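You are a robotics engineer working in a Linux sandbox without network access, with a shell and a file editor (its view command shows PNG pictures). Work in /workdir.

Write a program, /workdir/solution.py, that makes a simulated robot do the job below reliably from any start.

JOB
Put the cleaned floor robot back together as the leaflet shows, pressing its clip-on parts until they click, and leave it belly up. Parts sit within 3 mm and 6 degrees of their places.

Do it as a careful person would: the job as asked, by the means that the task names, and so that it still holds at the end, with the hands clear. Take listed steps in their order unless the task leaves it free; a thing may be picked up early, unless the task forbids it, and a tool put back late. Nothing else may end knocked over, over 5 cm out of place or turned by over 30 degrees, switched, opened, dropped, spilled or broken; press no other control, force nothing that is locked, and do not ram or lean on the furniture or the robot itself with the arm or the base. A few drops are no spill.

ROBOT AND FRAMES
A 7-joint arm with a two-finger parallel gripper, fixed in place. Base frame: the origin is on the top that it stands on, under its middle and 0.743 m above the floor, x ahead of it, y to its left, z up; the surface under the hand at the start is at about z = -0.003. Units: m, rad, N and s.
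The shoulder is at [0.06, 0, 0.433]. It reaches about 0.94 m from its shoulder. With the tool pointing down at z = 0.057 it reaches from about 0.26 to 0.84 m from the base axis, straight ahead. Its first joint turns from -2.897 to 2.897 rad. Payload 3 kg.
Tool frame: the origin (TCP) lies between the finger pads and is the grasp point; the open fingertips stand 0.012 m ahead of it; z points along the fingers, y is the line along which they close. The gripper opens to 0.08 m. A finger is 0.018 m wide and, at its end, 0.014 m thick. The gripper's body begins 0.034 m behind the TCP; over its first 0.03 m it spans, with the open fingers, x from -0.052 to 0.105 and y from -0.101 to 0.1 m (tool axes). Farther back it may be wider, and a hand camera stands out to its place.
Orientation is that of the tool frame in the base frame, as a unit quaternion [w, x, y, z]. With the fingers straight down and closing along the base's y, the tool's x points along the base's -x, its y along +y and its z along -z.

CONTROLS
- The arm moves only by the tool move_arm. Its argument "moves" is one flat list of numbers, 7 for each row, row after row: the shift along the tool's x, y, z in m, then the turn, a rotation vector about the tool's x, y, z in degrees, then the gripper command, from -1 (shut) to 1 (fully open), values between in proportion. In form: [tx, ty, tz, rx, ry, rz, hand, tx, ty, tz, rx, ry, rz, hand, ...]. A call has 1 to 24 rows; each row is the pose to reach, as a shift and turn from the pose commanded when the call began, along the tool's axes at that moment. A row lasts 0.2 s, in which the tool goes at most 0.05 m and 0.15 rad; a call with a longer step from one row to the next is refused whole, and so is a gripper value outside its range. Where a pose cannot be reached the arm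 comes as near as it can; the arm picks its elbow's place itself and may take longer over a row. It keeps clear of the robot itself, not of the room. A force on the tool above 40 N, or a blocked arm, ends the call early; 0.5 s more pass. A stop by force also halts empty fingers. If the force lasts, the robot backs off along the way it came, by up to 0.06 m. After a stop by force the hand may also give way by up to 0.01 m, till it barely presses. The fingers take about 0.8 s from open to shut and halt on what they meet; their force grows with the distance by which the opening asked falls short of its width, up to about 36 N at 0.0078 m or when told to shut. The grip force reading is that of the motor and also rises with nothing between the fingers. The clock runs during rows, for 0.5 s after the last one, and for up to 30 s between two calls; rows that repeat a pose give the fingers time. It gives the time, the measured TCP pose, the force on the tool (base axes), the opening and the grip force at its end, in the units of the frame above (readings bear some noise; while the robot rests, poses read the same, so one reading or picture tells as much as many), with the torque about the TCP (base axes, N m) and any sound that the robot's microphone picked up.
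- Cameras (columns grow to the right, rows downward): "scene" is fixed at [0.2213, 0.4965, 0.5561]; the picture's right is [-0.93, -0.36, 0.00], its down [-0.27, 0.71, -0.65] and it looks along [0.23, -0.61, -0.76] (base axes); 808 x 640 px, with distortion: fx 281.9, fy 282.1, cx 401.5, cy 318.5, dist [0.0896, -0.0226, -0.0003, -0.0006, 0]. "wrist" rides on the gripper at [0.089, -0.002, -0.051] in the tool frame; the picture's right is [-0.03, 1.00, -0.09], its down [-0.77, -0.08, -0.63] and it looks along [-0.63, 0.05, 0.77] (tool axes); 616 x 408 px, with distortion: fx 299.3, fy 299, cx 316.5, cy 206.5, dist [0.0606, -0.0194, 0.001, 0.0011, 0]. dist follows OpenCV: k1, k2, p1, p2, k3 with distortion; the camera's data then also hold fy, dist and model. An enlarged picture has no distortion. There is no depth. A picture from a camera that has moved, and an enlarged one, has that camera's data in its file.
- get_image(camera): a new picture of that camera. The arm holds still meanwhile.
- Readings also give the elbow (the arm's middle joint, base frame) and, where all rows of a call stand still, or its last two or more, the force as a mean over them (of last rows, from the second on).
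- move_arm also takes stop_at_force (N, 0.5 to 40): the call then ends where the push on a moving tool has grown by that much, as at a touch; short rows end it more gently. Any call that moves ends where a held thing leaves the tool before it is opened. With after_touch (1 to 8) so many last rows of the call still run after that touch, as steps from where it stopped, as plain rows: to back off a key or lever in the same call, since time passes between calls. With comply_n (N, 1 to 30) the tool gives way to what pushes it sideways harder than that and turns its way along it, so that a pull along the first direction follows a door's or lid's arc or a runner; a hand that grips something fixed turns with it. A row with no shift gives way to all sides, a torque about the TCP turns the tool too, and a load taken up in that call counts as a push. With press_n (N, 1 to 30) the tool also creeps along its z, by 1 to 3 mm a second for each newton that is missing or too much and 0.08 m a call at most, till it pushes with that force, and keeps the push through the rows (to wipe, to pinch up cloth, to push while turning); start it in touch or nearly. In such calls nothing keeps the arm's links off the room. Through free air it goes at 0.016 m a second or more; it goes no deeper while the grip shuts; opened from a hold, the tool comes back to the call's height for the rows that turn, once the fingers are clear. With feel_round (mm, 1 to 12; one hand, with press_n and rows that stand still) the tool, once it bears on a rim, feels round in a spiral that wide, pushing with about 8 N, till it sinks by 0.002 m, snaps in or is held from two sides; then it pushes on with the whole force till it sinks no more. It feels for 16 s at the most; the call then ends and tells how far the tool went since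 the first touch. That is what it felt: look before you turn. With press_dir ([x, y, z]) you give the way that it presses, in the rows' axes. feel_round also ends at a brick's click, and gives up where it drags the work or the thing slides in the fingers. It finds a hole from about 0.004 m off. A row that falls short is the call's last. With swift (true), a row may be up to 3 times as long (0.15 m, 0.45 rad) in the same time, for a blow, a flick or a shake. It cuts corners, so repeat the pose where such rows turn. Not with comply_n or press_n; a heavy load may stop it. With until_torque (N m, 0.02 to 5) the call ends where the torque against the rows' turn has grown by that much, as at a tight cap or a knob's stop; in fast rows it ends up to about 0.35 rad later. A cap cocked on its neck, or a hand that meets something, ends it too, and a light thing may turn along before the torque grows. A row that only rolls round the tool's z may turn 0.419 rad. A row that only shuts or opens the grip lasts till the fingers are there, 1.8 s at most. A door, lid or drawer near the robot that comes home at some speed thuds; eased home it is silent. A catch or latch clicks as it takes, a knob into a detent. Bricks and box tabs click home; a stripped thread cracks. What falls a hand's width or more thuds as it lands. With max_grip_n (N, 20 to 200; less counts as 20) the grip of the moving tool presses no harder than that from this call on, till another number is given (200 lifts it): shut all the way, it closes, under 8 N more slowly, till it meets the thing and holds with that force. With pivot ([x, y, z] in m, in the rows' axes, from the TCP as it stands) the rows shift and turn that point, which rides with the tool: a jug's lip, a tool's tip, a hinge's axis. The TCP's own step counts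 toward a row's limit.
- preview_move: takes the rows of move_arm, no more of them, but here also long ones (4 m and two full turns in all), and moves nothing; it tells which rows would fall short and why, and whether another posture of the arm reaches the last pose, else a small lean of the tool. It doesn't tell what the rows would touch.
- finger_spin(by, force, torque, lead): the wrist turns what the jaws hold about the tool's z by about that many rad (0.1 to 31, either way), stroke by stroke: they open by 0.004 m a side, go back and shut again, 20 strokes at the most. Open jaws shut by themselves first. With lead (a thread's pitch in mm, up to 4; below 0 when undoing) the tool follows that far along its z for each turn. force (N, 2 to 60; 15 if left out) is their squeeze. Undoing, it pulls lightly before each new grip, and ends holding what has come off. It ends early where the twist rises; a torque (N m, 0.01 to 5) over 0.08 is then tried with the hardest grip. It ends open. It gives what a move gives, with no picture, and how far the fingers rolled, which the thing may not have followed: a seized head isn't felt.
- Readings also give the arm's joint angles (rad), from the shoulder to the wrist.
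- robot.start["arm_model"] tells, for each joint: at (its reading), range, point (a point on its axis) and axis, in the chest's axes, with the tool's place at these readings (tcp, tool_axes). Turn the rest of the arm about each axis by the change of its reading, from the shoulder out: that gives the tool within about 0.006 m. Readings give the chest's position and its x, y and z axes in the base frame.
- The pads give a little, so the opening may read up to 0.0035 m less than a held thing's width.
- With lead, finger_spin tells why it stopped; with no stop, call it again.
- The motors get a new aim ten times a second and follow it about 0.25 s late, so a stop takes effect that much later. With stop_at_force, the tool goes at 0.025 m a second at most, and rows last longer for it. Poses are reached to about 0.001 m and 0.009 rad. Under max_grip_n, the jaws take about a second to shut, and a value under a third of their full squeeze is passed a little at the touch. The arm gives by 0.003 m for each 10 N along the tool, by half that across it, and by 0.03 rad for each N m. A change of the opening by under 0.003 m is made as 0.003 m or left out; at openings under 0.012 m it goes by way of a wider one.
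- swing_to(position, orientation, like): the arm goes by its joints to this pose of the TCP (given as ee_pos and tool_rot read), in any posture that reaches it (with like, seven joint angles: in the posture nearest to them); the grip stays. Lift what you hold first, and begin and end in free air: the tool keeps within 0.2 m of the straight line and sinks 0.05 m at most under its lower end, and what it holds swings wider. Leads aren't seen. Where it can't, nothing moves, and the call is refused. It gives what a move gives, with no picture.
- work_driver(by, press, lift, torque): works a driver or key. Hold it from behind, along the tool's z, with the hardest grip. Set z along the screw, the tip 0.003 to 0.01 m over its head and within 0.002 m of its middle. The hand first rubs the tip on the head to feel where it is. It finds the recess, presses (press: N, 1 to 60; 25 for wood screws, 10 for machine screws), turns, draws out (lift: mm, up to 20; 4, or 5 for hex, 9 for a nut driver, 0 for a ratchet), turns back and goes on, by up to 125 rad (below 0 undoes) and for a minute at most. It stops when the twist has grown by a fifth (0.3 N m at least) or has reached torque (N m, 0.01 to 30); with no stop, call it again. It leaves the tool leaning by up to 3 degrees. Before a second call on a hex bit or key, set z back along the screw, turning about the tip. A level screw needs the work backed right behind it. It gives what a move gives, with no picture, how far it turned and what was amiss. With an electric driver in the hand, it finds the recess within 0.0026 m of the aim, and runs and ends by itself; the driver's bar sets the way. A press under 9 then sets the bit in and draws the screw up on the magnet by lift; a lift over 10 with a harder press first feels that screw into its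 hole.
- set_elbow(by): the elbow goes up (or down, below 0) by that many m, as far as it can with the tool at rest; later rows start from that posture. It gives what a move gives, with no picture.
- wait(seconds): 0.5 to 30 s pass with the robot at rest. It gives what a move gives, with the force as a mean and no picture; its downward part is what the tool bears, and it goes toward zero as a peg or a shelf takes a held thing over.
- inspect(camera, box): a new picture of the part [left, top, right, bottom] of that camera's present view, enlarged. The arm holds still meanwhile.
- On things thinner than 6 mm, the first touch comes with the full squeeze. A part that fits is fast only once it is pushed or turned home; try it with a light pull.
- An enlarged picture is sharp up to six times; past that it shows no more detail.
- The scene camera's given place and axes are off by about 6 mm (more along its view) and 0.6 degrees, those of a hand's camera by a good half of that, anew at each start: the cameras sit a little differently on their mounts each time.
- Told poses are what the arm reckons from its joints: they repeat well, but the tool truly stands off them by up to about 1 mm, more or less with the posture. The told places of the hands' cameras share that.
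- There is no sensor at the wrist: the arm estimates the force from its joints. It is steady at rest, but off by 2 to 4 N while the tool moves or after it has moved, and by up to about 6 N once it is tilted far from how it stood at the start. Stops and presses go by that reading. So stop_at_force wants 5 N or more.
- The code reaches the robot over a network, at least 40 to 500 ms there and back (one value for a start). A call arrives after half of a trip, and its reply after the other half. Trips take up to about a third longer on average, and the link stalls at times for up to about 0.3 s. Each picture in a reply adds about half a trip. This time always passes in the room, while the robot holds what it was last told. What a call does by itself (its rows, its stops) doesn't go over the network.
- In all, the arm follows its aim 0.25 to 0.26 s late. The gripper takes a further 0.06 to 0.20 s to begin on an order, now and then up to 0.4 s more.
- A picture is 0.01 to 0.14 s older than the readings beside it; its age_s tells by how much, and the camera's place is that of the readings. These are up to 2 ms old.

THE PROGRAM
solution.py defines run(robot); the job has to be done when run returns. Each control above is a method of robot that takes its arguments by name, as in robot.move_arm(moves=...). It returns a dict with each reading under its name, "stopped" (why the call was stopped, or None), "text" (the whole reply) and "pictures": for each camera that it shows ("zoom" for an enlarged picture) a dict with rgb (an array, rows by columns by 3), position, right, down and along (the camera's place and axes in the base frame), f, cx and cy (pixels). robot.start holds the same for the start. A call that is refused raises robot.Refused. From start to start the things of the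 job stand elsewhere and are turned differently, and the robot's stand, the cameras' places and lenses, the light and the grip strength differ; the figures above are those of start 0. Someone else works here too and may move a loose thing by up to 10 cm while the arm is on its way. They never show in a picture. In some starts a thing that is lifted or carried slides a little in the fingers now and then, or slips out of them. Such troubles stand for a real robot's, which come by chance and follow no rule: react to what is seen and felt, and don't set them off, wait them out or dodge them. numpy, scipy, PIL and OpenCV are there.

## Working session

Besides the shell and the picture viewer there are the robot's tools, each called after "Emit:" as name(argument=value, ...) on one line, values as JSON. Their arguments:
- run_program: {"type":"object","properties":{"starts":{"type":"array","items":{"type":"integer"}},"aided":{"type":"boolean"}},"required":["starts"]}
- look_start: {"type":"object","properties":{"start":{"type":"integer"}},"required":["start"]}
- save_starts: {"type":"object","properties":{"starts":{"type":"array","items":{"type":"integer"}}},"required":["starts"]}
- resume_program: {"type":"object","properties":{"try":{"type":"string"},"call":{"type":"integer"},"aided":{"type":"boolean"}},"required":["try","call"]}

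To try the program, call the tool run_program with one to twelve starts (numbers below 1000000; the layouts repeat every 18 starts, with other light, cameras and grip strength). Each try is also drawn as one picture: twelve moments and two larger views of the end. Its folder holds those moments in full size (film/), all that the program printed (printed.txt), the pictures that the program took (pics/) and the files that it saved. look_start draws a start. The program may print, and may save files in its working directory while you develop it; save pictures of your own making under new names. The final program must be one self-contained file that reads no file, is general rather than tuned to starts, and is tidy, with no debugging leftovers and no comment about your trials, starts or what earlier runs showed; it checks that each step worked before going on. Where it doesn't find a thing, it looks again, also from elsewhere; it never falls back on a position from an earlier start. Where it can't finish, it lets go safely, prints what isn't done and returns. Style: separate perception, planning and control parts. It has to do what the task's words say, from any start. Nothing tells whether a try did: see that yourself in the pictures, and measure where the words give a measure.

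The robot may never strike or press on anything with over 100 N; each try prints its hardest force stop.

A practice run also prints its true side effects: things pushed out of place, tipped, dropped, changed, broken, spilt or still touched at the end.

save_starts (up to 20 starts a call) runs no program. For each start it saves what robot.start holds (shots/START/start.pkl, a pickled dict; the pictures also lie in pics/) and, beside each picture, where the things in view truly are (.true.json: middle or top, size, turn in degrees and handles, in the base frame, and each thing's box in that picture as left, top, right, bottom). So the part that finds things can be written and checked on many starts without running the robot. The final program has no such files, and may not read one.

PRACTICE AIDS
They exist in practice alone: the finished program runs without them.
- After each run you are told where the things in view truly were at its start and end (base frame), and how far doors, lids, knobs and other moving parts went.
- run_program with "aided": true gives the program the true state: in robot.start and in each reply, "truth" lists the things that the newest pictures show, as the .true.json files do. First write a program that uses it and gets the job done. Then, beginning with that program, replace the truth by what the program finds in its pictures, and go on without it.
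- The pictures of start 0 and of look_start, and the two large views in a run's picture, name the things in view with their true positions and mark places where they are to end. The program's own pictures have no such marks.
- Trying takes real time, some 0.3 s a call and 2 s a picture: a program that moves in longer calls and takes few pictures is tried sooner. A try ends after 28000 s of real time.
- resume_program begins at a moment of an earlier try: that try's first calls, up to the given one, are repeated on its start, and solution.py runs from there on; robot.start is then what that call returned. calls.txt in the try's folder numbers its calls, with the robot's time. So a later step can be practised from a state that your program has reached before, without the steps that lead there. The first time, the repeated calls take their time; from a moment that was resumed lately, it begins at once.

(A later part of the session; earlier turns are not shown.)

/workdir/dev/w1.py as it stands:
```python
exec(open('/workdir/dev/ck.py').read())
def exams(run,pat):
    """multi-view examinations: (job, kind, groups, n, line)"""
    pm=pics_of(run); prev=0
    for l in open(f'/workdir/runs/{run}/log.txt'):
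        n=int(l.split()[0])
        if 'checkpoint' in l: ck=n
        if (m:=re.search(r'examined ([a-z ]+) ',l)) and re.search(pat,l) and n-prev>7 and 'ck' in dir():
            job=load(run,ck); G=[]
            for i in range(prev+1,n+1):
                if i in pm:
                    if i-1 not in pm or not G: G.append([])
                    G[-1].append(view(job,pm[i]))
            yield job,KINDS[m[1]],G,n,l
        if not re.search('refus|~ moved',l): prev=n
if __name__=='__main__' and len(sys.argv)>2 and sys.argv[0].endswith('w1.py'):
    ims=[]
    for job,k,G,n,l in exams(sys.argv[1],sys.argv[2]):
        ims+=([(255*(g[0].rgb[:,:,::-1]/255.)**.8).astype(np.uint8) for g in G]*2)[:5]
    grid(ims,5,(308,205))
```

```bash
cd /workdir; ps aux | grep -c w2.py; ls /tmp/flip_* 2>/dev/null; wc -l src/*; cat build.py; ls dev; ls runs 2>/dev/null | tail -5; ls
```

```text
2
/tmp/flip_030_start100.pkl
/tmp/flip_030_start102.pkl
/tmp/flip_030_start104.pkl
/tmp/flip_030_start105.pkl
/tmp/flip_030_start107.pkl
/tmp/flip_030_start90.pkl
/tmp/flip_030_start92.pkl
/tmp/flip_030_start94.pkl
   192 src/a_geometry.py
   495 src/b_models.py
   194 src/c_fitting.py
   277 src/d_finding.py
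   462 src/e_planning.py
   281 src/f_control.py
   406 src/g_job.py
  2307 total
import sys,glob,re
src=''.join(open(f).read() for f in sorted(glob.glob('/workdir/src/[a-z]_*.py')))
if len(sys.argv)>1:
    src+='\n\n'+'\n'.join(open(f'/workdir/dev/{n}.py').read() for n in sys.argv[1:] if '/' not in n)
    src+='\nRESUME=%r\n'%next(('/workdir/'+n for n in sys.argv[1:] if '/' in n),None)
else:
    src=''.join(l for l in src.splitlines(True) if not l.rstrip().endswith('# DEV'))
compile(src,'solution.py','exec');open('/workdir/solution.py','w').write(src);print(len(src.splitlines()),'lines')
aid.py
aided.py
ck.py
devlog.py
dragtest.py
dropper.py
ed.py
k1.py
k2.py
l1.py
l2.py
m1.py
m2.py
m3.py
m4.py
meas.py
mount7.npy
p1.py
p2.py
p3.py
p4.py
plot.py
r1.py
r2.py
rep.py
s1.py
s2.py
show.py
slides.py
sv.py
t1.py
t2.py
t3.py
topple.py
truth.py
u1.py
u2.py
u3.py
util.py
v1.py
w1.py
w2.py
w3.py
w4.py
w5.py
x1.py
x2.py
xlib.py
030_start105
030_start107
030_start90
030_start92
030_start94
all.txt
build.py
dev
knocks
lg
lgr
m0.png
m1.png
m2.png
o1.txt
o2.txt
pics
runs
shots
solution.py
src
src_020
src_025
src_026
src_028
src_029
src_030
start0
v.png
v0.png
v1.png
v2.png
```

```bash
cd /workdir; cat src/g_job.py
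```

```text
# ======================================================================================
# The job: looking around
# ======================================================================================

class Scout:
    """Takes the camera to where it sees things, and keeps the world up to date."""
    SURE, LIKELY, CONFIRMED, WORTH_A_LOOK = 0.85, 0.72, 0.66, 0.5

    def __init__(self, hand, camera):
        self.hand, self.camera = hand, camera
        self.arm, self.planner, self.world = hand.arm, hand.planner, hand.world
        self.veers = cycle((0, 1.5, 0.7, -1.5))

    def face(self, points, *how):
        """Takes the camera to a viewpoint of these points. False if there is none."""
        for stance in islice(self.planner.viewpoints(np.atleast_2d(points), *how), 4):
            with suppress(Trouble):
                self.hand.travel(stance)
                self.arm.set_jaws(FULL_OPENING)
                return True
        return False

    def survey(self):
        world = self.world
        self.arm.move(shifted(self.arm.goal, 0.08 * EZ), 0.045)
        views = self.locate_body()
        self.locate_leaflet(views)
        self.calibrate()
        views += self.search(LEAFLET_ORDER)
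        outlines = [world.footprint(part.kind.shape, part.pose) for part in world.parts]
        world.bench = cv2.convexHull(np.vstack(outlines + [world.footprint(BODY_HULL, world.body)]))
        chart = Chart(views, world.body, (0.75, 0.5), 4 * MM, world.tall() + world.hull())
        world.heaps = [heap for heap in find_heaps(chart)
                       if -0.25 < cv2.pointPolygonTest(world.bench, heap.pose[:2, 3].tolist(), True) < -0.02]
        log("surveyed", len(world.parts), len(world.heaps))  # DEV

    def locate_body(self):
        for azimuth in (0, -0.9, 0.9, -1.8, 1.8):
            middle = rotation(EZ * azimuth) @ (0.48, 0, 0)
            if self.face(middle, 0.62):
                views = self.camera.panorama()
                fit = find_body(views, middle)
                log("body", fit.support, fit.in_sight, fit.scale)  # DEV
                if fit.support > 0.7:
                    self.world.body, self.world.scale = fit.pose, fit.scale
                    return views
        raise Trouble("the robot's body is nowhere to be seen")

    def locate_leaflet(self, views):
        world = self.world
        for aside in (0, -250, 250):
            target = world.in_body(aside, 280, 120)[:3, 3]
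            if self.face(target, 0.52, yaw_of(world.body) + np.pi / 2 - self.planner.bearing(target), (0.5, 0.25, 0)):
                views = views + self.camera.panorama()
                sureness, pose = find_leaflet(views, world)
                log("leaflet", sureness, inverse(world.body) @ pose)  # DEV
                world.leaflet = [solid.placed(pose) for solid in LEAFLET.solids if sureness > 0.55]
                if sureness > 0.9:
                    return

    def calibrate(self):
        """Fits the body, the kit's scale and the camera's mount to views from far and near."""
        world, views = self.world, []
        deck = world.in_body(0, 0, DECK)
        edges = transform(world.body, BODY.samples[::10, :3] * world.scale)
        for aside, veer, slant, away in ((0, 0, 0, 0.46), (0.12, 0, 0, 0.3), (-0.12, 0, 0, 0.3), (0, -1.5, 0.4, 0.19),
                                         (0, 0, 0.2, 0.19), (0, 1.5, 0.4, 0.19), (0, 3, 0.6, 0.19)):
            if self.face(transform(deck, (aside, 0, 0)), away, veer, (slant, 0.2, 0)):
                views += self.camera.picture_of(edges)
        fit = fit_shape(BODY, views, world.body, world.scale, (0.02, 0.02, 0.01, 0.003, 0.003, 0.1),
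                        (12, 8, 5, 3, 2, 1.2, 0.8), scale_slack=0.03, calibrate=True)
        log("calibrated", fit.support, fit.scale, self.camera.mount, fit.pose, len(views))  # DEV
        if fit.support < 0.7:
            raise Trouble("the body does not look as it should")
        world.body, world.scale = fit.pose, fit.scale

    def search(self, kinds, near=None):
        """Looks for the missing parts of these kinds in widening rounds about a point, or else about the
        body's two sides. Doubtful sightings get a closer look. Returns the views taken from above."""
        world, seen, veer = self.world, [], next(self.veers)
        tumbled = bool(world.tumbled.intersection(kinds))
        spots = self.planner.spots_to_search(tumbled)
        middles = [world.in_body(x, -40, 0)[:3, 3] for x in (330, -330)] if near is None else [near]
        for radius in (0.22, 1) if near is None else (0.1, 0.25, 2):
            doubtful = []
            while any(map(world.lacks, kinds)):
                wanted = spots[cdist(spots[:, :2], np.array(middles)[:, :2]).min(1) < radius]
                if not len(wanted):
                    break
                target = wanted[np.exp(-(cdist(wanted, wanted) / 0.15) ** 2).sum(1).argmax()]
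                views = self.camera.panorama() if self.face(target, 0.4, veer, (0, 0.25, 0.5)) else []
                spots = spots[~covered(spots, target, 0.18 if tumbled else 0.25, views, world.tall() + world.hull())]
                for height in (-3, DECK + 6)[:1 + tumbled] if views else ():
                    ground = frame((*target[:2], world.in_body(0, 0, height)[2, 3]))
                    doubtful += self.spot(kinds, Chart(views, ground, (0.3, 0.3), screens=world.tall() + world.hull()))
                seen += views
            self.follow_up(doubtful)
        return seen

    def spot(self, kinds, chart):
        """Notes the missing parts that a chart clearly shows, and returns the doubtful sightings."""
        def may_lie(kind, pose):
            return chart.ground[2, 3] < world.ground_under(pose) + 0.02 and world.has_room(kind, pose)

        world, doubtful = self.world, []
        for kind in sorted(filter(world.lacks, kinds), key=lambda kind: kind is DUST_BOX):
            lies = lies_of(kind, world.scale) if kind in world.tumbled else [UPRIGHT]
            for sureness, pose in sightings(kind, chart, world.scale, may_lie, lies):
                if sureness > self.SURE and kind not in world.tumbled and world.has_room(kind, pose):
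                    log("spotted", kind.name, sureness, off(kind, pose))  # DEV
                    world.parts.append(Part(kind, pose))
                elif sureness > self.WORTH_A_LOOK:
                    doubtful.append((sureness, Part(kind, pose)))
                if not world.lacks(kind):
                    break
        return doubtful

    def follow_up(self, doubtful):
        """Examines the best few sightings of every kind that is still missing."""
        world, tried = self.world, []
        for _, part in sorted(doubtful, key=lambda sighting: -sighting[0]):
            core = world.core_of(part.kind, part.pose)
            same = [np.linalg.norm(core - other) for kind, other in tried if kind is part.kind]
            if world.lacks(part.kind) and len(same) < 4 and min(same, default=1) > 0.04 and world.has_room(part.kind, part.pose):
                log("doubtful", part.kind.name, _, off(part.kind, part.pose))  # DEV
                tried.append((part.kind, core))
                world.parts.append(part)
                self.examine(part)

    def look_at(self, points, *how):
        """Close views of these points, or none if the camera cannot get to see them."""
        return self.camera.picture_of(points, 30) if self.face(points, 0.22, *how) else []

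    def examine(self, part):
        """Measures a loose part from close by, and from all round if it may have tumbled or one look
        leaves doubt. Returns the views. Forgets the part if it is not there."""
        world, kind, tumbled = self.world, part.kind, part.kind in self.world.tumbled
        corners, screens = world.corners_of(kind.shape, part.pose), world.around(part)
        views = self.look_at(corners, 0, (0, 0.25, 0.5)) if tumbled else self.look_at(corners)
        if views:
            ground = frame((*world.core_of(kind, part.pose)[:2], world.foot_of(kind, part.pose)))
            chart = Chart(views, ground, (0.13, 0.13), 1.5 * MM, screens)
            fit = fit_upright(kind, chart, part.pose, world)
            if tumbled or self.WORTH_A_LOOK < merit(kind, fit, views) < self.LIKELY:
                views = sum((self.look_at(corners, veer, (0.65, 0.4, 0.2)) for veer in (-1.6, 0, 1.6, 3.1)), views)
                fit = (fit_tumbled(kind, chart, views, part.pose, world.scale, lambda *where: world.has_room(*where, part)) if tumbled
                       else fit_resting(kind, views, fit.pose, world, screens))
            log("examined", kind.name, merit(kind, fit, views), fit.support, fit.in_sight, off(kind, fit.pose), show=fit)  # DEV
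            if merit(kind, fit, views) > self.CONFIRMED:
                backwards = kind is ROLLER and chevron_side(fit.pose, world.scale, chart.views) < 0
                part.pose = fit.pose @ frame(yaw=np.pi * backwards)
                return views
        world.parts.remove(part)
        return None

    def confirm(self, part, earlier):
        """Checks that a part is still where it was in earlier views, and refines its pose."""
        world, kind = self.world, part.kind
        screens = world.around(part)
        views = self.camera.picture_of(world.corners_of(kind.shape, part.pose))
        fit = fit_resting(kind, earlier + views, part.pose, world, screens)
        now = judge(kind.shape, views, fit.pose, world.scale, screens)
        log("confirm", fit.support, now.support, now.in_sight, off(kind, fit.pose), show=fit)  # DEV
        if now.matches and now.support < 0.55:
            raise Trouble("it has moved")
        part.pose = fit.pose

    def measure_hold(self, views=None):
        """Measures how the load lies in the fingers."""
        hand, shape = self.hand, self.hand.load.kind.shape
        views = views or self.camera.picture_of(self.world.corners_of(shape, self.arm.pose @ hand.held), 25)
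        hand.check_grip()
        tool = self.camera.tool_pose(views[-1])
        fit = fit_held(hand.load.kind, views, tool, hand.held, self.world.scale, self.world.around(hand.load))
        log("in hand", fit.support, fit.in_sight, inverse(tool) @ fit.pose @ inverse(hand.held), off(hand.load.kind, fit.pose), show=fit)  # DEV
        if fit.support < max(0.55, 0.88 - 0.1 * len(hand.load.mishaps)):
            self.arm.follow([self.arm.goal])
            hand.check_grip()
            raise Trouble("it lies askew in the fingers")
        hand.held = inverse(tool) @ fit.pose

    def sight(self, seat):
        """Measures the load and the body in the same pictures."""
        world, hand, shape = self.world, self.hand, self.hand.load.kind.shape
        rim = world.in_seat(seat, DECK)
        views = self.camera.picture_of(np.vstack([world.corners_of(shape, pose) for pose in (self.arm.pose @ hand.held, rim)]), 90)
        self.measure_hold(views)
        screens = world.kit(hand.load) + world.solids_of(shape, self.arm.pose @ hand.held)
        fit = fit_shape(BODY, views, world.body, world.scale, UNMOVED, (3, 1.5, 0.8), screens, pivot=rim)
        log("body", fit.support, fit.in_sight, inverse(world.body) @ fit.pose, len(views), show=fit)  # DEV
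        if fit.support < 0.65:
            raise Trouble("the body has moved")
        world.move_body(fit.pose)

    def shows_home(self, part, seat):
        """Whether a part that lies low enough is in its seat. Only a shallow seat leaves doubt, and needs a look."""
        world, kind = self.world, part.kind
        if kind.entry - kind.home > 10:
            return True
        home = world.in_seat(seat, kind.home)
        fit = fit_level(kind, self.look_at(world.corners_of(kind.shape, home), 0, (0, 0.25)), home, world.scale, world.around(part))
        log("home", fit.support, fit.in_sight, inverse(home) @ fit.pose, show=fit)  # DEV
        return not fit.matches or (fit.support > 0.7 and distance(fit.pose, home) < 0.003)

    def relocate_body(self):
        """Measures the body anew from above, wherever it may have been pushed."""
        world, views = self.world, []
        edges = transform(world.body, BODY.samples[::10, :3] * world.scale)
        for aside in (-70, 70):
            if self.face(world.in_body(aside, 0, DECK)[:3, 3], 0.36, 0, (0, 0.25)):
                views += self.camera.picture_of(edges, 40)
        guesses = Chart(views, world.body, (0.3, 0.3)).candidates(BODY, world.scale, (-0.6, 0.6), 2)
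        seated = world.kit(*(part for part in world.parts if not part.seat))
        fits = [fit_shape(BODY, views, guess, world.scale, (0.02, 0.02, *UNMOVED[2:5], 0.1), (6, 4, 2, 1),
                          [solid.placed(guess @ inverse(world.body)) for solid in seated]) for guess in [world.body] + guesses]
        fit = max(fits, key=lambda fit: fit.support)
        log("relocated", fit.support, inverse(world.body) @ fit.pose, show=fit)  # DEV
        if fit.support > 0.65:
            world.move_body(fit.pose)
        return views

    def review(self):
        """Looks the body over, and forgets every part whose seat is in plain view and does not show it."""
        world, views = self.world, self.relocate_body()
        for part in list(world.parts):
            fit = judge(part.kind.shape, views, part.pose, world.scale, world.hull() + world.kit(part), 2.5)
            log("review", part.kind.name, fit.support, fit.in_sight, off(part.kind, part.pose))  # DEV
            if fit.in_sight > 0.6 and fit.support * paint_match(part.kind, part.pose, world.scale, views) < 0.35:
                world.parts.remove(part)


# ======================================================================================
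# The job: assembly
# ======================================================================================

class Job:
    ATTEMPTS = 14

    def __init__(self, robot):
        self.world, self.arm = World(), Arm(robot)
        self.camera = Camera(robot, self.arm)
        self.planner = Planner(robot.start, self.world, self.camera.in_tool)
        self.hand = Hand(self.arm, self.planner)
        self.scout = Scout(self.hand, self.camera)
        self.lost_at = self.stuck = None

    def find(self, kind):
        """A loose part of a kind, freshly measured, with the views of it."""
        for _ in range(4):
            if self.world.lacks(kind):
                self.scout.search([kind], self.lost_at)
            if self.world.lacks(kind):
                self.world.tumbled.add(kind)
            for part in self.world.loose(kind)[:1]:
                self.lost_at = part.pose[:3, 3]
                views = self.scout.examine(part)
                if views:
                    return part, views
        raise Lost(f"the {kind.name} is nowhere to be seen")

    def pick(self, part, grasp, views):
        tool = part.pose @ grasp.entry
        part.mishaps.append(grasp)
        log("grasp", part.kind.name, grasp.cost, grasp.crowding, grasp.seats, grasp.width, grasp.opening)  # DEV
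        self.hand.travel(self.planner.stance(backed_off(tool, self.planner.APPROACH), tool))
        self.scout.confirm(part, views)
        self.hand.take(part, grasp)
        self.scout.measure_hold()

    def resting_place(self, part, grasp, away_from):
        """A pose on the bench, on a bare spot if there is one, from which a part is easy to take."""
        half = np.abs(self.world.corners_of(part.kind.shape, np.eye(4))[:, :2]).max(0) + 0.006
        views, spare = [], None
        for pose in self.planner.free_places(part, away_from):
            bare = is_bare(views, pose, half)
            if (bare or (bare is None and len(views) < 5)) and self.planner.allows_regrasp(part, grasp, pose):
                spare = pose if spare is None else spare
                if bare is None and self.scout.face(pose[:3, 3], 0.36, 0, (0, 0.25)):
                    views.append(self.camera.shoot((0, 0, *self.camera.size)))
                if is_bare(views, pose, half):
                    return pose
        if spare is None:
            raise Trouble("there is no place to take it anew")
        return spare

    def shift(self, part, grasp, views, away_from=None):
        """Moves a part to a handier place."""
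        if grasp is None:
            raise Trouble("no grasp reaches it")
        place = self.resting_place(part, grasp, away_from)
        log("rest", place)  # DEV
        self.pick(part, grasp, views)
        self.hand.set_down(place @ grasp.rest)
        part.mishaps.clear()

    def goes_in(self, part, seat):
        """Brings the held part over a seat and lowers it. If it does not go in, lifts it again."""
        world, hand, arm, kind, held = self.world, self.hand, self.arm, part.kind, self.hand.held
        hand.travel(self.planner.stance(*(hand.tool_for(world.in_seat(seat, z)) for z in (kind.entry + HOVER, kind.home))))
        self.scout.sight(seat)
        if angle_between(held, hand.held) > 0.1:
            return False
        entered, smoothly = hand.lower_into(seat)
        if entered and (kind.spins or not smoothly):
            self.scout.measure_hold()
            if kind.spins:
                hand.twist_to(seat)
            entered = world.seat_under(kind, arm.pose @ hand.held) is not None
        if not entered:
            arm.move(shifted(arm.goal, HOVER * MM * EZ), 0.01)
        return entered

    def insert(self, part):
        """Brings the held part into its seat and presses it home."""
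        world, hand, arm, latched = self.world, self.hand, self.arm, self.arm.latched
        for _ in range(3):
            seat = self.planner.choose_seat(part, inverse(hand.held))
            if seat is None:
                raise Trouble("its seat is out of reach in this grasp")
            if self.goes_in(part, seat):
                part.pose = world.in_seat(seat, world.height_of(arm.pose @ hand.held))
                log("release at", world.height_of(part.pose), arm.latched - latched)  # DEV
                hand.release(0.03)
                return self.settle(part, seat, latched)
        raise Trouble("it does not go in")

    def settle(self, part, seat, latched):
        """Pushes a part in its seat till it has clicked or, if it is not the clip-on sort, lies at the bottom.
        `latched` is the count of clicks before it went in."""
        kind, hand, heights = part.kind, self.hand, [np.inf] * 3
        forces = [hand.FIRM] + [hand.HARD] * 5 if kind.clicks else [hand.GENTLE] + [hand.FIRM] * 2
        while not (self.arm.latched > latched or (not kind.clicks and -3.5 < heights[-1] < 2.5 and self.scout.shows_home(part, seat))):
            if not forces or heights[-1] > heights[-3] - 1:
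                self.stuck = part
                raise Trouble("it does not go home")
            heights.append(hand.push(part, seat, forces.pop(0)) - kind.home)
        part.pose, part.seat = self.world.in_seat(seat, kind.home), seat
        log("SEATED", kind.name, self.arm.latched - latched, off(kind, part.pose))  # DEV

    def advance(self, kind):
        """One step toward seating a part of a kind: clears the way, fetches it or puts it in."""
        part, views = self.find(kind)
        seat = self.world.seat_under(kind, part.pose)
        if seat and part is not self.stuck:
            part.pose = self.world.in_seat(seat, self.world.height_of(part.pose))
            return self.settle(part, seat, self.arm.latched)
        self.stuck = None
        grasp = self.planner.choose_grasp(part, part.pose)
        for other in self.planner.neighbours(part, grasp) if grasp else ():
            self.scout.examine(other)
            grasp = self.planner.choose_grasp(part, part.pose)
        blocker = self.planner.blocker(part, grasp)
        if blocker:
            views = self.scout.examine(blocker)
            if views:
                self.shift(blocker, self.planner.choose_grasp(blocker, blocker.pose), views, part)
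        elif grasp and grasp.seats:
            self.pick(part, grasp, views)
            self.insert(part)
        else:
            self.shift(part, grasp, views)

    def recover(self, trouble):
        """Puts back what is still held, gets clear and checks where the body is."""
        hand, arm = self.hand, self.arm
        if hand.load and not isinstance(trouble, Dropped):
            with suppress(Trouble):
                hand.set_down(hand.load.pose)
        if hand.load:
            self.world.parts.remove(hand.load)
            self.world.tumbled.add(hand.load.kind)
            self.lost_at = arm.pose[:3, 3]
        with suppress(Trouble):
            hand.release(0.03)
            self.scout.relocate_body()

    def assemble(self):
        for kind in LEAFLET_ORDER:
            attempts = 0
            while self.world.free_seats(kind):
                checkpoint(self)  # DEV
                attempts += 1
                if attempts > self.ATTEMPTS * len(kind.seats):
                    raise Lost(f"the {kind.name} cannot be fitted")
                try:
                    self.advance(kind)
                except (Trouble, self.arm.robot.Refused) as trouble:
                    log("TROUBLE", kind.name, trouble)  # DEV
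                    print(f"{kind.name}: {trouble}")
                    self.recover(trouble)

    def run(self):
        try:
            self.scout.survey()
            self.assemble()
            self.scout.review()
            self.assemble()
        except (Lost, Trouble, self.arm.robot.Refused) as trouble:
            log("GAVE UP", trouble)  # DEV
            print(f"Stopped: {trouble}.")
        missing = [kind.name for kind in LEAFLET_ORDER if self.world.free_seats(kind)]
        print("Not fitted: " + ", ".join(missing) if missing else "All parts are home.")


def run(robot):
    Job(robot).run()
```

```bash
cd /workdir; pkill -f w2.py; cat src/e_planning.py; cat dev/dragtest.py
```

```text
# ======================================================================================
# Planning: reach, clearance, routes, viewpoints and grasps
# ======================================================================================

FULL_OPENING = 0.08
TIP_AHEAD = 12 * MM
HOVER = 28.0
TURNING_COST = 3.5
DOWN = np.diag([-1.0, 1.0, -1.0])
PALM = [block((-22, 22), (-102, 102), (-50, -34)), block((-33, 33), (-102, 102), (-110, -50)),
        block((-53, -30), (-18, 18), (-88, -46)), block((72, 112), (-20, 20), (-88, -44)),
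        block((30, 90), (-14, 14), (-115, -75)),
        Solid(frame((0, 0, -0.16)), np.array([0.055, 0.055, 0.05]), True)]


def fingers(opening):
    """The fingers in the tool frame: each is a tip and a shank that slants outward."""
    solids = []
    for side in (-1, 1):
        pad = frame((0, side * opening / 2, 0))
        shank = frame(np.array([0, side * 13.5, -21]) * MM, rotation(EX * side * 0.5))
        solids += [block((-9, 9), (0, side * 14.5), (-9, 12)).placed(pad),
                   Solid(pad @ shank, np.array([10, 7.5, 16]) * MM)]
    return solids


PALM_SKIN = skin(PALM, 0.014)


@lru_cache(maxsize=None)
def finger_skin(opening):
    return skin(fingers(opening), 0.005)


class Kinematics:
    """Joint angles for poses of the tool, from the robot's own arm model. Besides the plain,
    elbow-up posture there are two with the wrist turned over, which reach close to the base."""
    PLAIN, POSTURES = 0.0, (0.0, 2.6, -2.6)
    EASE = np.array([1, 1, 0.5, 1, 0.3, 1, 1])

    def __init__(self, start):
        model = start["arm_model"]
        chest = frame(start["chest position"], np.array(start["chest axes"]).T)
        self.at = np.array(model["at"])
        self.points, self.axes = transform(chest, model["point"]), unit(model["axis"]) @ chest[:3, :3].T
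        self.tool = chest @ frame(model["tcp"], np.array(model["tool_axes"]).T)
        self.shoulder = self.points[0] * (1, 1, 0)
        self.low, self.high = (np.array(model["range"]) + (0.1, -0.1)).T
        self.low[[1, 3]] = -0.6, 0.62
        self.middle_roll = -(self.low[6] + self.high[6]) / 2

    def chain(self, joints):
        """The tool's pose, and a point and the axis of every joint."""
        turn, shift, points, axes = np.eye(3), np.zeros(3), [], []
        for point, axis, angle in zip(self.points, self.axes, joints - self.at):
            points.append(turn @ point + shift)
            axes.append(turn @ axis)
            turn = turn @ rotation(axis * angle)
            shift = points[-1] - turn @ point
        return frame(shift, turn) @ self.tool, np.array(points), np.array(axes)

    def solve(self, pose, posture=PLAIN):
        """Joint angles for a pose, or None if it is out of easy reach in that posture."""
        radius, azimuth, *_, roll = self.to_polar(pose)
        if posture and radius > 0.45:
            return None
        low, high = self.low.copy(), self.high.copy()
        play = 0.2 if posture else 0.8
        low[4], high[4] = posture - play, posture + play
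        if posture:
            radius, roll = radius + 0.17, self.middle_roll + wrap(roll + posture - self.middle_roll)
        joints = np.array([azimuth, 1.6 * radius - 0.2, 0, 3.4 - 2.5 * radius, posture, 0.5 * (not posture), -roll])
        miss = np.inf
        for count in range(20):
            joints = np.clip(joints, low, high)
            tool, points, axes = self.chain(joints)
            error = np.r_[pose[:3, 3] - tool[:3, 3], 0.3 * rotation_vector(pose[:3, :3] @ tool[:3, :3].T)]
            before, miss = miss, np.linalg.norm(error)
            if miss < MM:
                return joints
            if count > 4 and miss > 0.9 * before:
                break
            jacobian = np.r_[np.cross(axes, tool[:3, 3] - points).T, 0.3 * axes.T] * self.EASE
            step = self.EASE * (jacobian.T @ np.linalg.solve(jacobian @ jacobian.T + 1e-4 * np.eye(6), error))
            joints = joints + step * min(1, 0.5 / np.abs(step).max())
        return None

    def forearm(self, joints):
        """Middles of balls that enclose the links from the elbow to the hand, with the plate beside the wrist."""
        tool, points, axes = self.chain(joints)
        plate = points[5] + np.outer((0.062, 0.05), axes[5]) - np.outer((0, 0.09), axes[4])
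        motor = transform(tool, np.outer((-0.19, -0.235), EZ))
        return np.vstack([np.linspace(points[3], points[5], 8), (points[5] + points[6]) / 2, plate, motor])

    def to_polar(self, pose):
        """The tool's radius, azimuth and height, its lean (two values) and its roll."""
        x, y, z = pose[:3, 3] - self.shoulder
        azimuth = np.arctan2(y, x)
        axes = rotation(-EZ * azimuth) @ pose[:3, :3]
        lean = swing(-EZ, axes[:, 2])
        roll = yaw_of(rotation(-lean) @ axes @ DOWN)
        return np.array([np.hypot(x, y), azimuth, z, *lean[:2], self.middle_roll + wrap(roll - self.middle_roll)])

    def from_polar(self, polar):
        radius, azimuth, z, *lean, roll = polar
        turn = rotation(EZ * azimuth)
        return frame(self.shoulder + turn @ (radius, 0, z), turn @ rotation((*lean, 0)) @ rotation(EZ * roll) @ DOWN)


@dataclass(eq=False)
class Grasp:
    """The tool's pose in the part's frame, before the jaws shut (`entry`) and once they have drawn
    the part between them (`pose`), with the width held and the opening on the way in.
    `rest` is the pose, seen from its place, in which the part can be set down from this grasp."""
    entry: np.ndarray
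    pose: np.ndarray
    width: float
    opening: float
    seats: bool
    cost: float
    rest: np.ndarray
    crowding: float = 0.0

    def swept(self, pose):
        """Sets of points that the fingers pass as they shut on a part at a pose."""
        half_shut = round((self.opening + self.width) / 2, 3)
        return [transform(pose @ self.entry, finger_skin(half_shut)),
                transform(pose @ self.pose, finger_skin(round(self.width, 3)))][:1 + (angle_between(self.entry, self.pose) < 0.1)]


def tool_on_part(grip, scale, place=(0, 0), turn=0.0, pitch=0.0):
    lowest = TIP_AHEAD * np.cos(pitch) + 9 * MM * abs(np.sin(pitch))
    axes = rotation(EZ * (grip.closing + turn - np.pi / 2)) @ DOWN @ rotation(EY * pitch)
    return frame(np.array([*place, grip.tip]) * MM * scale + lowest * EZ, axes)


@lru_cache(maxsize=None)
def grasps_of(kind, scale):
    """All grasps of a kind of part, the plainest first. To reach farther or to keep clear of things,
    the hand may be pitched, come down off centre, or lean round the roller's axle. To seat a part held
    off centre, the camera has to face its nearer end."""
    grasps, axle = [], frame(ROLLER_AXLE * MM * scale * EZ)
    dodges = [(aside, 0) for aside in (0, 0.008, -0.008, 0.016, -0.016)]
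    dodges += [(0, lean) for lean in (0.15, -0.15, 0.3, -0.3, 0.42, -0.42) if kind is ROLLER]
    for rank, grip in enumerate(kind.grips):
        width = grip.width * MM * scale
        for place, turn, pitch, (aside, lean) in product(grip.places, (0, np.pi), np.radians(range(-50, 51, 10)), dodges):
            pose = tool_on_part(grip, scale, place, turn, pitch)
            entry = axle @ frame(axes=rotation(EX * lean)) @ inverse(axle) @ pose @ frame(aside * EY)
            seats = grip.seats and pitch == 0 and pose[:2, 0] @ place >= 0
            cost = 0.1 * min(rank, 1) + (not seats) * (1 + 0.005 * np.hypot(*place)) + abs(pitch) + 2 * abs(lean) + 50 * abs(aside)
            if width + 2 * abs(aside) < FULL_OPENING - 0.003:
                grasps.append(Grasp(entry, pose, width, width + 2 * abs(aside), seats, cost, UPRIGHT))
    return sorted(grasps, key=lambda grasp: grasp.cost)


def ways_to_turn(shape, scale, axis):
    """Poses on the ground that a part can be brought into by turning it about an axis, and a cost for how
    far from upright it then comes to rest. If the axis runs from top to bottom, it is to be stood on end."""
    angles, poses, costs = np.radians(range(-180, 180, 10)), [], []
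    for goal in [0 * EY] if abs(axis[2]) < 0.5 else [EY * np.pi / 2, -EY * np.pi / 2]:
        turns = [rotation(goal) @ rotation(axis * angle) for angle in angles]
        feet = [shape.extent[(shape.extent @ turn[2]).argmin()] for turn in turns]
        heights = np.array([turn[2] @ (shape.mass_centre - foot) for turn, foot in zip(turns, feet)])
        for k, (angle, turn, foot) in enumerate(zip(angles, turns, feet)):
            k += int(np.sign(angle))
            while way := heights.take((k - 1, k, k + 1), mode="wrap").argmin() - 1:
                k += way
            poses.append(frame(scale * (rotation(goal) @ foot * (1, 1, 0) - turn @ foot), turn))
            costs.append(0.5 * (abs(angles.take(k, mode="wrap")) + np.linalg.norm(goal)) + 0.3 * abs(angle))
    return np.array(poses), np.array(costs)


def righted(poses, costs, tool, width):
    """The cheapest of these poses of a part with the tool on it, raised till the hand is clear of the ground."""
    ups = (poses @ tool)[:, 2]
    palm, tips = ((points @ ups[:, :3].T).min(0) + ups[:, 3] for points in (PALM_SKIN, finger_skin(width)))
    lifts = np.maximum(0, np.maximum(0.012 - palm, 0.002 - tips))
    costs = np.where((ups[:, 2] < 0.02) & (lifts < 0.035), costs + 25 * lifts, np.inf)
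    return shifted(poses[costs.argmin()], lifts[costs.argmin()] * EZ), costs.min()


@lru_cache(maxsize=None)
def turning_grasps_of(kind, scale):
    """Grasps from all sides, as a tumbled part needs them; those that right it farthest come first."""
    grasps, solids = [], [solid.placed(UPRIGHT, scale) for solid in kind.shape.solids]
    for handle in kind.handles:
        width, ways = round(handle.width * MM * scale, 3), ways_to_turn(kind.shape, scale, handle.axis)
        for point, flip, pitch, (x, z) in product(product(handle.xs, handle.ys, handle.zs), (0, np.pi),
                                                  np.radians(range(0, 360, 12)), ((0, 2), (0, 7), (6, 6), (-6, 6))):
            axes = rotation(swing(EY, handle.axis)) @ rotation(EY * pitch) @ rotation(EZ * flip)
            tool = frame(np.array(point) * MM * scale, axes) @ frame((-x * MM, 0, -z * MM))
            if (clearance(transform(tool, PALM_SKIN), solids, 0.005) > 0.004
                    and clearance(transform(tool, finger_skin(round(width + 0.003, 3))), solids, 0.001) > 0.0005):
                rest, cost = righted(*ways, tool, width)
                grasps.append(Grasp(tool, tool, width, width, False, TURNING_COST + cost + 0.02 * (abs(x) + z), rest))
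    return sorted(grasps, key=lambda grasp: grasp.cost)


def deepest(kind, tool, width, scale):
    """The height to which a part can be lowered into its seat with the tool at this pose on it."""
    tips = transform(tool, finger_skin(round(width, 3))) / scale / MM
    inside_dust_box = kind is MESH and np.abs(tips[:, 1]).max() < 19
    return kind.home if inside_dust_box else max(kind.home, kind.floor + 1.2 - tips[:, 2].min())


def steps_between(corners, longest):
    """Joint angles along straight legs, no further apart than `longest`, without the first."""
    for start, end in zip(corners, corners[1:]):
        if np.abs(end - start).max() > 0.01:
            yield from np.linspace(start, end, int((np.abs(end - start) / longest).max()) + 2)[1:]


def backed_off(pose, length):
    return shifted(pose, -length * pose[:3, 2])


@dataclass
class Stance:
    """A pose of the tool with the joint angles by which to reach it."""
    pose: np.ndarray
    joints: np.ndarray


class Planner:
    APPROACH = 0.045
    FOREARM_RADIUS = 0.065
    DEAREST = 8.0

    def __init__(self, start, world, camera_in_tool):
        self.kinematics, self.world, self.camera_in_tool = Kinematics(start), world, camera_in_tool

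    def obstacles(self, *without, ground=-np.inf):
        """All solids but those of some parts. `ground` is the bench's height, which is the table's or the mat's."""
        world, mat = self.world, self.world.body[2, 3]
        bench = Solid(frame((0, 0, np.clip(ground, mat - MAT * MM, mat) - 0.5)), np.array([2, 2, 0.5]))
        return world.around(*without) + world.heaps + [bench]

    def forearm_clearance(self, joints):
        points = self.kinematics.forearm(joints)
        obstacles = self.world.tall() if points[:, 2].min() > 0.2 else self.obstacles(ground=np.inf)
        return clearance(points, obstacles, 0.1) - self.FOREARM_RADIUS

    def stance(self, *poses, postures=Kinematics.POSTURES):
        """A stance at the first pose from which the others are within reach too, or None."""
        for posture in postures:
            for pose in poses[::-1]:
                joints = self.kinematics.solve(pose, posture)
                if joints is None or self.forearm_clearance(joints) < 0:
                    break
            else:
                return Stance(poses[0], joints)
        return None

    def stance_at(self, joints):
        return Stance(self.kinematics.chain(joints)[0], joints)

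    def detours(self, start, goal):
        """Lists of joint angles to pass on the way, from none to a high arc near the base."""
        kinematics = self.kinematics
        yield []
        ends = [kinematics.to_polar(kinematics.chain(joints)[0]) for joints in (start, goal)]
        postures = [min(kinematics.POSTURES, key=lambda p: abs(p - joints[4])) for joints in (start, goal)]
        for height in max(end[2] for end in ends) + np.arange(0, 0.36, 0.03):
            raised = [kinematics.solve(kinematics.from_polar(np.r_[end[:2], min(height, 0.2 if p else 1), end[3:]]), p)
                      for end, p in zip(ends, postures)]
            yield from ([raised[0]], [raised[1]], raised)
            for outermost in (0.7, 0.4):
                upright = [kinematics.solve(kinematics.from_polar(
                    (np.clip(end[0], 0.36, outermost), end[1], height, 0, 0, np.clip(end[5], -1.9, 3.4)))) for end in ends]
                yield from (upright, [raised[0], *upright], [*upright, raised[1]], [raised[0], *upright, raised[1]])

    def route(self, start, goal, opening, load=None, without=None):
        """Stances that lead from the joint angles `start` to the stance `goal`, as low as is clear
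        for the hand and for the points of its load. None if there is no clear way."""
        obstacles = self.obstacles(without)
        points = np.vstack([PALM_SKIN, finger_skin(round(opening, 3))[::3]] + ([] if load is None else [load]))

        def room(joints):
            hand = transform(self.kinematics.chain(joints)[0], points)
            return min(clearance(hand, obstacles), self.forearm_clearance(joints) + 0.01)

        wanted = min(room(start), room(goal.joints))
        wanted -= 0.3 * abs(wanted) + MM
        best, most = None, min(0.0, wanted)
        for vias in self.detours(start, goal.joints):
            if any(via is None for via in vias):
                continue
            corners, least = [start, *vias, goal.joints], np.inf
            for joints in steps_between(corners, np.array([0.06, 0.04, 0.06, 0.06, 0.15, 0.1, 0.2])):
                least = min(least, room(joints))
                if least < most:
                    break
            else:
                best, most = corners, least
                if least >= wanted:
                    break
        if best is None:
            return None
        stops = list(steps_between(best, np.array([1.1, 1.1, 2, 1.5, 3, 2, 7])))[:-1]
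        return [self.stance_at(joints) for joints in stops] + [goal]

    def aim(self, target, heading, slant, away):
        """The tool's pose that has the camera look at a target, `slant` off the vertical."""
        axes = rotation(EZ * heading) @ rotation(-EY * slant) @ np.c_[EY, EX, -EZ]
        return frame(target - away * axes[:, 2], axes @ rotation(-EX * 0.12)) @ inverse(self.camera_in_tool)

    def bearing(self, point):
        return self.kinematics.to_polar(frame(point, DOWN))[1]

    def spots_to_search(self, on_body):
        """A grid of points just above the bench within reach, and above the body if asked for."""
        world, spots = self.world, []
        for x, y in product(range(-700, 701, 50), range(-450, 451, 50)):
            place = world.in_body(x, y, 0)
            spot = np.r_[place[:2, 3], world.ground_under(place) + 0.015]
            if (np.linalg.norm(spot - self.kinematics.shoulder) < 0.92 and (on_body or not world.over_body(place))
                    and not any(solid.hides(spot[None], spot + EZ, 0.015)[0] for solid in world.tall())):
                spots.append(spot)
        return np.array(spots)

    def viewpoints(self, points, away=0.22, veer=0.0, slants=(0.25, 0.5, 0, 0.75)):
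        """Clear stances from which the camera sees all these points. If it can, it looks away from
        the base, turned by `veer`."""
        target, obstacles = points.mean(0), self.obstacles()
        heading = self.bearing(target) + veer
        hand = np.vstack([PALM_SKIN, finger_skin(FULL_OPENING)])
        for farther, slant, turn in product((0, 0.08, 0.2), slants, (0, 0.8, -0.8, 1.5, -1.5, 2.3, -2.3, 3.1)):
            pose = self.aim(target, heading + turn, slant, away + farther)
            eye = (pose @ self.camera_in_tool)[:3, 3]
            if any(solid.hides(points, eye).any() for solid in self.world.tall()):
                continue
            stance = self.stance(pose)
            lowest = transform(pose, hand)[:, 2].min() - self.world.body[2, 3]
            if stance and lowest > 0.08 and clearance(transform(pose, hand), obstacles) > 0.025:
                yield stance

    def lifted(self, pose, height, opening):
        """A pose higher up: straight above or, where something overhangs the hand, back along the tool."""
        above = shifted(pose, height * EZ)
        hand = transform(above, np.vstack([PALM_SKIN, finger_skin(round(opening, 3))]))
        return above if clearance(hand, self.world.tall()) > 0.008 else backed_off(pose, height / max(-pose[2, 2], 0.7))

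    def crowding(self, pose, opening, obstacles, swept=()):
        """A cost for how near the hand comes to things on its straight way to a pose, and at the
        further points `swept` that its fingers pass as they shut."""
        way = [backed_off(pose, length) for length in np.linspace(0, self.APPROACH, 4)]
        palm = clearance(np.vstack([transform(step, PALM_SKIN) for step in way[::3]]), obstacles, 0.012)
        tips = clearance(np.vstack([*swept, *(transform(step, finger_skin(opening)) for step in way)]), obstacles, 0.004)
        return 2 * (1 - palm / 0.012) ** 2 + (1 - tips / 0.004) ** 2

    def choose_grasp(self, part, pose, dearest=DEAREST, without=()):
        """The best grasp of a part that lies at a pose, or None."""
        kind, scale, best = part.kind, self.world.scale, None
        obstacles = [solid for solid in self.obstacles(part, *without, ground=self.world.foot_of(kind, pose))
                     if solid.distance_from(pose[:3, 3]) < 0.3]

        def grasps():
            yield from grasps_of(kind, scale) if tilt_of(pose) < 1.2 else ()
            yield from turning_grasps_of(kind, scale) if dearest > TURNING_COST else ()

        for grasp in grasps():
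            tool = pose @ grasp.entry
            stance = (grasp.cost < dearest and tool[2, 2] < -0.5 and clearance(transform(tool, PALM_SKIN), obstacles, MM) > 0
                      and self.stance(backed_off(tool, self.APPROACH), tool))
            if not stance:
                continue
            failures = sum(np.allclose(grasp.entry[:3, 2:], failed.entry[:3, 2:]) for failed in part.mishaps if pose is part.pose)
            cost = grasp.cost + 0.03 * abs(stance.joints[6]) + 0.05 * abs(stance.joints[4]) + 0.3 * failures ** 2
            for spare, unease in ((0.016, 0), (0.009, 0.15), (0.005, 0.4)):
                opening = round(min(grasp.opening + spare, FULL_OPENING), 3)
                crowding = self.crowding(tool, opening, obstacles, grasp.swept(pose))
                if cost + unease + crowding < dearest and (not grasp.seats or self.choose_seat(part, grasp.pose)):
                    dearest = cost + unease + crowding
                    best = replace(grasp, opening=opening, cost=dearest, crowding=crowding)
        return best

    def neighbours(self, part, grasp):
        """The loose parts that the fingers come close to in a grasp."""
        tips = transform(part.pose @ grasp.entry, finger_skin(grasp.opening))
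        return [other for other in self.world.parts if other is not part and not other.seat
                and clearance(tips, self.world.solids_of(other.kind.shape, other.pose)) < 0.006]

    def blocker(self, part, grasp):
        """The loose part, if any, that has to make way before the hand can get at this one."""
        if grasp and grasp.crowding < 0.9 / (1 + 2 * len(part.mishaps)):
            return None
        others = [other for other in self.world.parts if other is not part and not other.seat]
        eased = others and self.choose_grasp(part, part.pose, grasp.cost - 0.6 * grasp.crowding if grasp else self.DEAREST, others)
        if not eased:
            return None
        return max(others, key=lambda other: self.crowding(
            part.pose @ eased.entry, eased.opening, self.world.solids_of(other.kind.shape, other.pose), eased.swept(part.pose)))

    def choose_drag(self, part):
        """The tool's poses between which shut fingertips can draw a part out of a tight spot, or None."""
        obstacles, options = self.obstacles(part), []
        points = transform(part.pose, part.kind.shape.extent * self.world.scale)
        top = points[points[:, 2] > points[:, 2].max() - 1.5 * MM]
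        spot = top[np.linalg.norm(top - top.mean(0), axis=1).argmin()]
        ways = [rotation(EZ * heading) @ (0.05, 0, 0) for heading in np.radians(range(0, 360, 20))]
        way = max(ways, key=lambda way: sum(clearance(points + share * way, obstacles[:-1], 0.1) for share in (0.3, 0.6, 1)))
        for turn, pitch in product(np.radians(range(0, 360, 15)), np.radians(range(-45, 46, 15))):
            start = backed_off(frame(spot, rotation(EZ * turn) @ DOWN @ rotation(EY * pitch)), TIP_AHEAD + 9 * MM * abs(np.tan(pitch)))
            crowding = max(self.crowding(pose, 0.0, obstacles) for pose in (start, shifted(start, way)))
            options += [(crowding + 0.5 * abs(pitch), start)] * (crowding < 0.8)
        for _, start in sorted(options, key=lambda option: option[0]):
            if self.stance(backed_off(start, self.APPROACH), start, shifted(start, way)):
                return start, shifted(start, way)
        return None

    def choose_seat(self, part, tool):
        """The free seat (x, y, turn) that is easiest to fill with the tool at this pose on a part."""
        kind, obstacles = part.kind, self.obstacles(part)
        best, least = None, np.inf
        turns = [0] if kind is ROLLER else np.arange(0, 6.28, kind.period)
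        for (x, y, yaw), turn in product(self.world.free_seats(kind), turns):
            above, lowest = (self.world.in_body(x, y, z, yaw + turn) @ tool for z in (kind.entry + HOVER, kind.home))
            stance = self.stance(above, lowest)
            room = clearance(transform(lowest, PALM_SKIN), obstacles, 0.02)
            if stance and room > 0.004:
                cost = 0.1 * abs(stance.joints[4]) + 0.05 * abs(stance.joints[6]) - 30 * room + distance(above, part.pose)
                if cost < least:
                    best, least = (x, y, yaw + turn), cost
        return best

    def choose_push(self, part, seat, joints):
        """The tool's pose on a part in its seat from which to press it, nearest to these joint angles."""
        push, obstacles, options = part.kind.push, self.obstacles(part), []
        for turn in np.arange(0, 6.28, np.pi if push.width else np.pi / 4):
            tool = tool_on_part(push, self.world.scale, turn=turn)
            lowest = self.world.in_seat(seat, part.kind.home) @ tool
            stance = self.stance(backed_off(part.pose @ tool, 0.01), lowest)
            if stance:
                crowding = self.crowding(backed_off(lowest, 0.002), round(push.width * MM, 3), obstacles)
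                options.append((3 * crowding + np.abs(stance.joints - joints).sum(), tool))
        return min(options, key=lambda option: option[0], default=(0, None))[1]

    def free_places(self, part, away_from=None):
        """Poses on the bench, the nearest first, at which a part would lie clear of all else."""
        world, obstacles = self.world, self.obstacles(part)[:-1]
        points = skin(world.solids_of(part.kind.shape, np.eye(4)), 0.02)
        grid = [frame((x, y, world.body[2, 3])) for x, y in product(np.arange(-0.9, 0.9, 0.025), repeat=2)
                if cv2.pointPolygonTest(world.bench, (x, y), True) > 0.02
                and 0.3 < np.hypot(*((x, y) - self.kinematics.shoulder[:2])) < 0.72]
        if away_from:
            grid = [place for place in grid if distance(place, away_from.pose) > 0.25]
        for place in sorted(grid, key=lambda place: distance(place, part.pose)):
            for turn in np.radians(sorted(range(-150, 181, 30), key=abs)) if clearance(place[None, :3, 3], obstacles) > 0.025 else ():
                pose = place @ frame(yaw=yaw_of(part.pose) + turn)
                if clearance(transform(pose, points), obstacles) > 0.018:
                    yield pose

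    def allows_regrasp(self, part, grasp, pose):
        """Whether a part held so can be set down at a pose, and from there be taken to its seat."""
        tool = pose @ grasp.rest @ grasp.pose
        stance = self.stance(tool, shifted(tool, 0.03 * EZ), backed_off(tool, self.APPROACH))
        return bool(stance and self.forearm_clearance(stance.joints) > 0.02
                    and self.crowding(tool, round(grasp.width + 0.008, 3), self.obstacles(part)) < 0.3
                    and self.choose_grasp(part, pose, 0.7))


def _assemble(job):
    w, hand, arm, P, sc = job.world, job.hand, job.arm, job.planner, job.scout
    arm.robot.job = job
    for kind in (CLIP, BATTERY, MOP, FILTER, COVER, SIDE_BRUSH, DUST_BOX, MESH, GUARD, CASTER, WHEEL):
        try:
            part = w.loose(kind)[0]
            if not sc.examine(part): continue
            d = P.choose_drag(part); log('plan', kind.name, d and np.degrees(np.arccos(-d[0][2, 2])))
            if d: hand.drag(part, *d); sc.examine(part)
        except Trouble as e: log('skip', kind.name, e)
    raise Trouble('enough')
Job.assemble = _assemble
```

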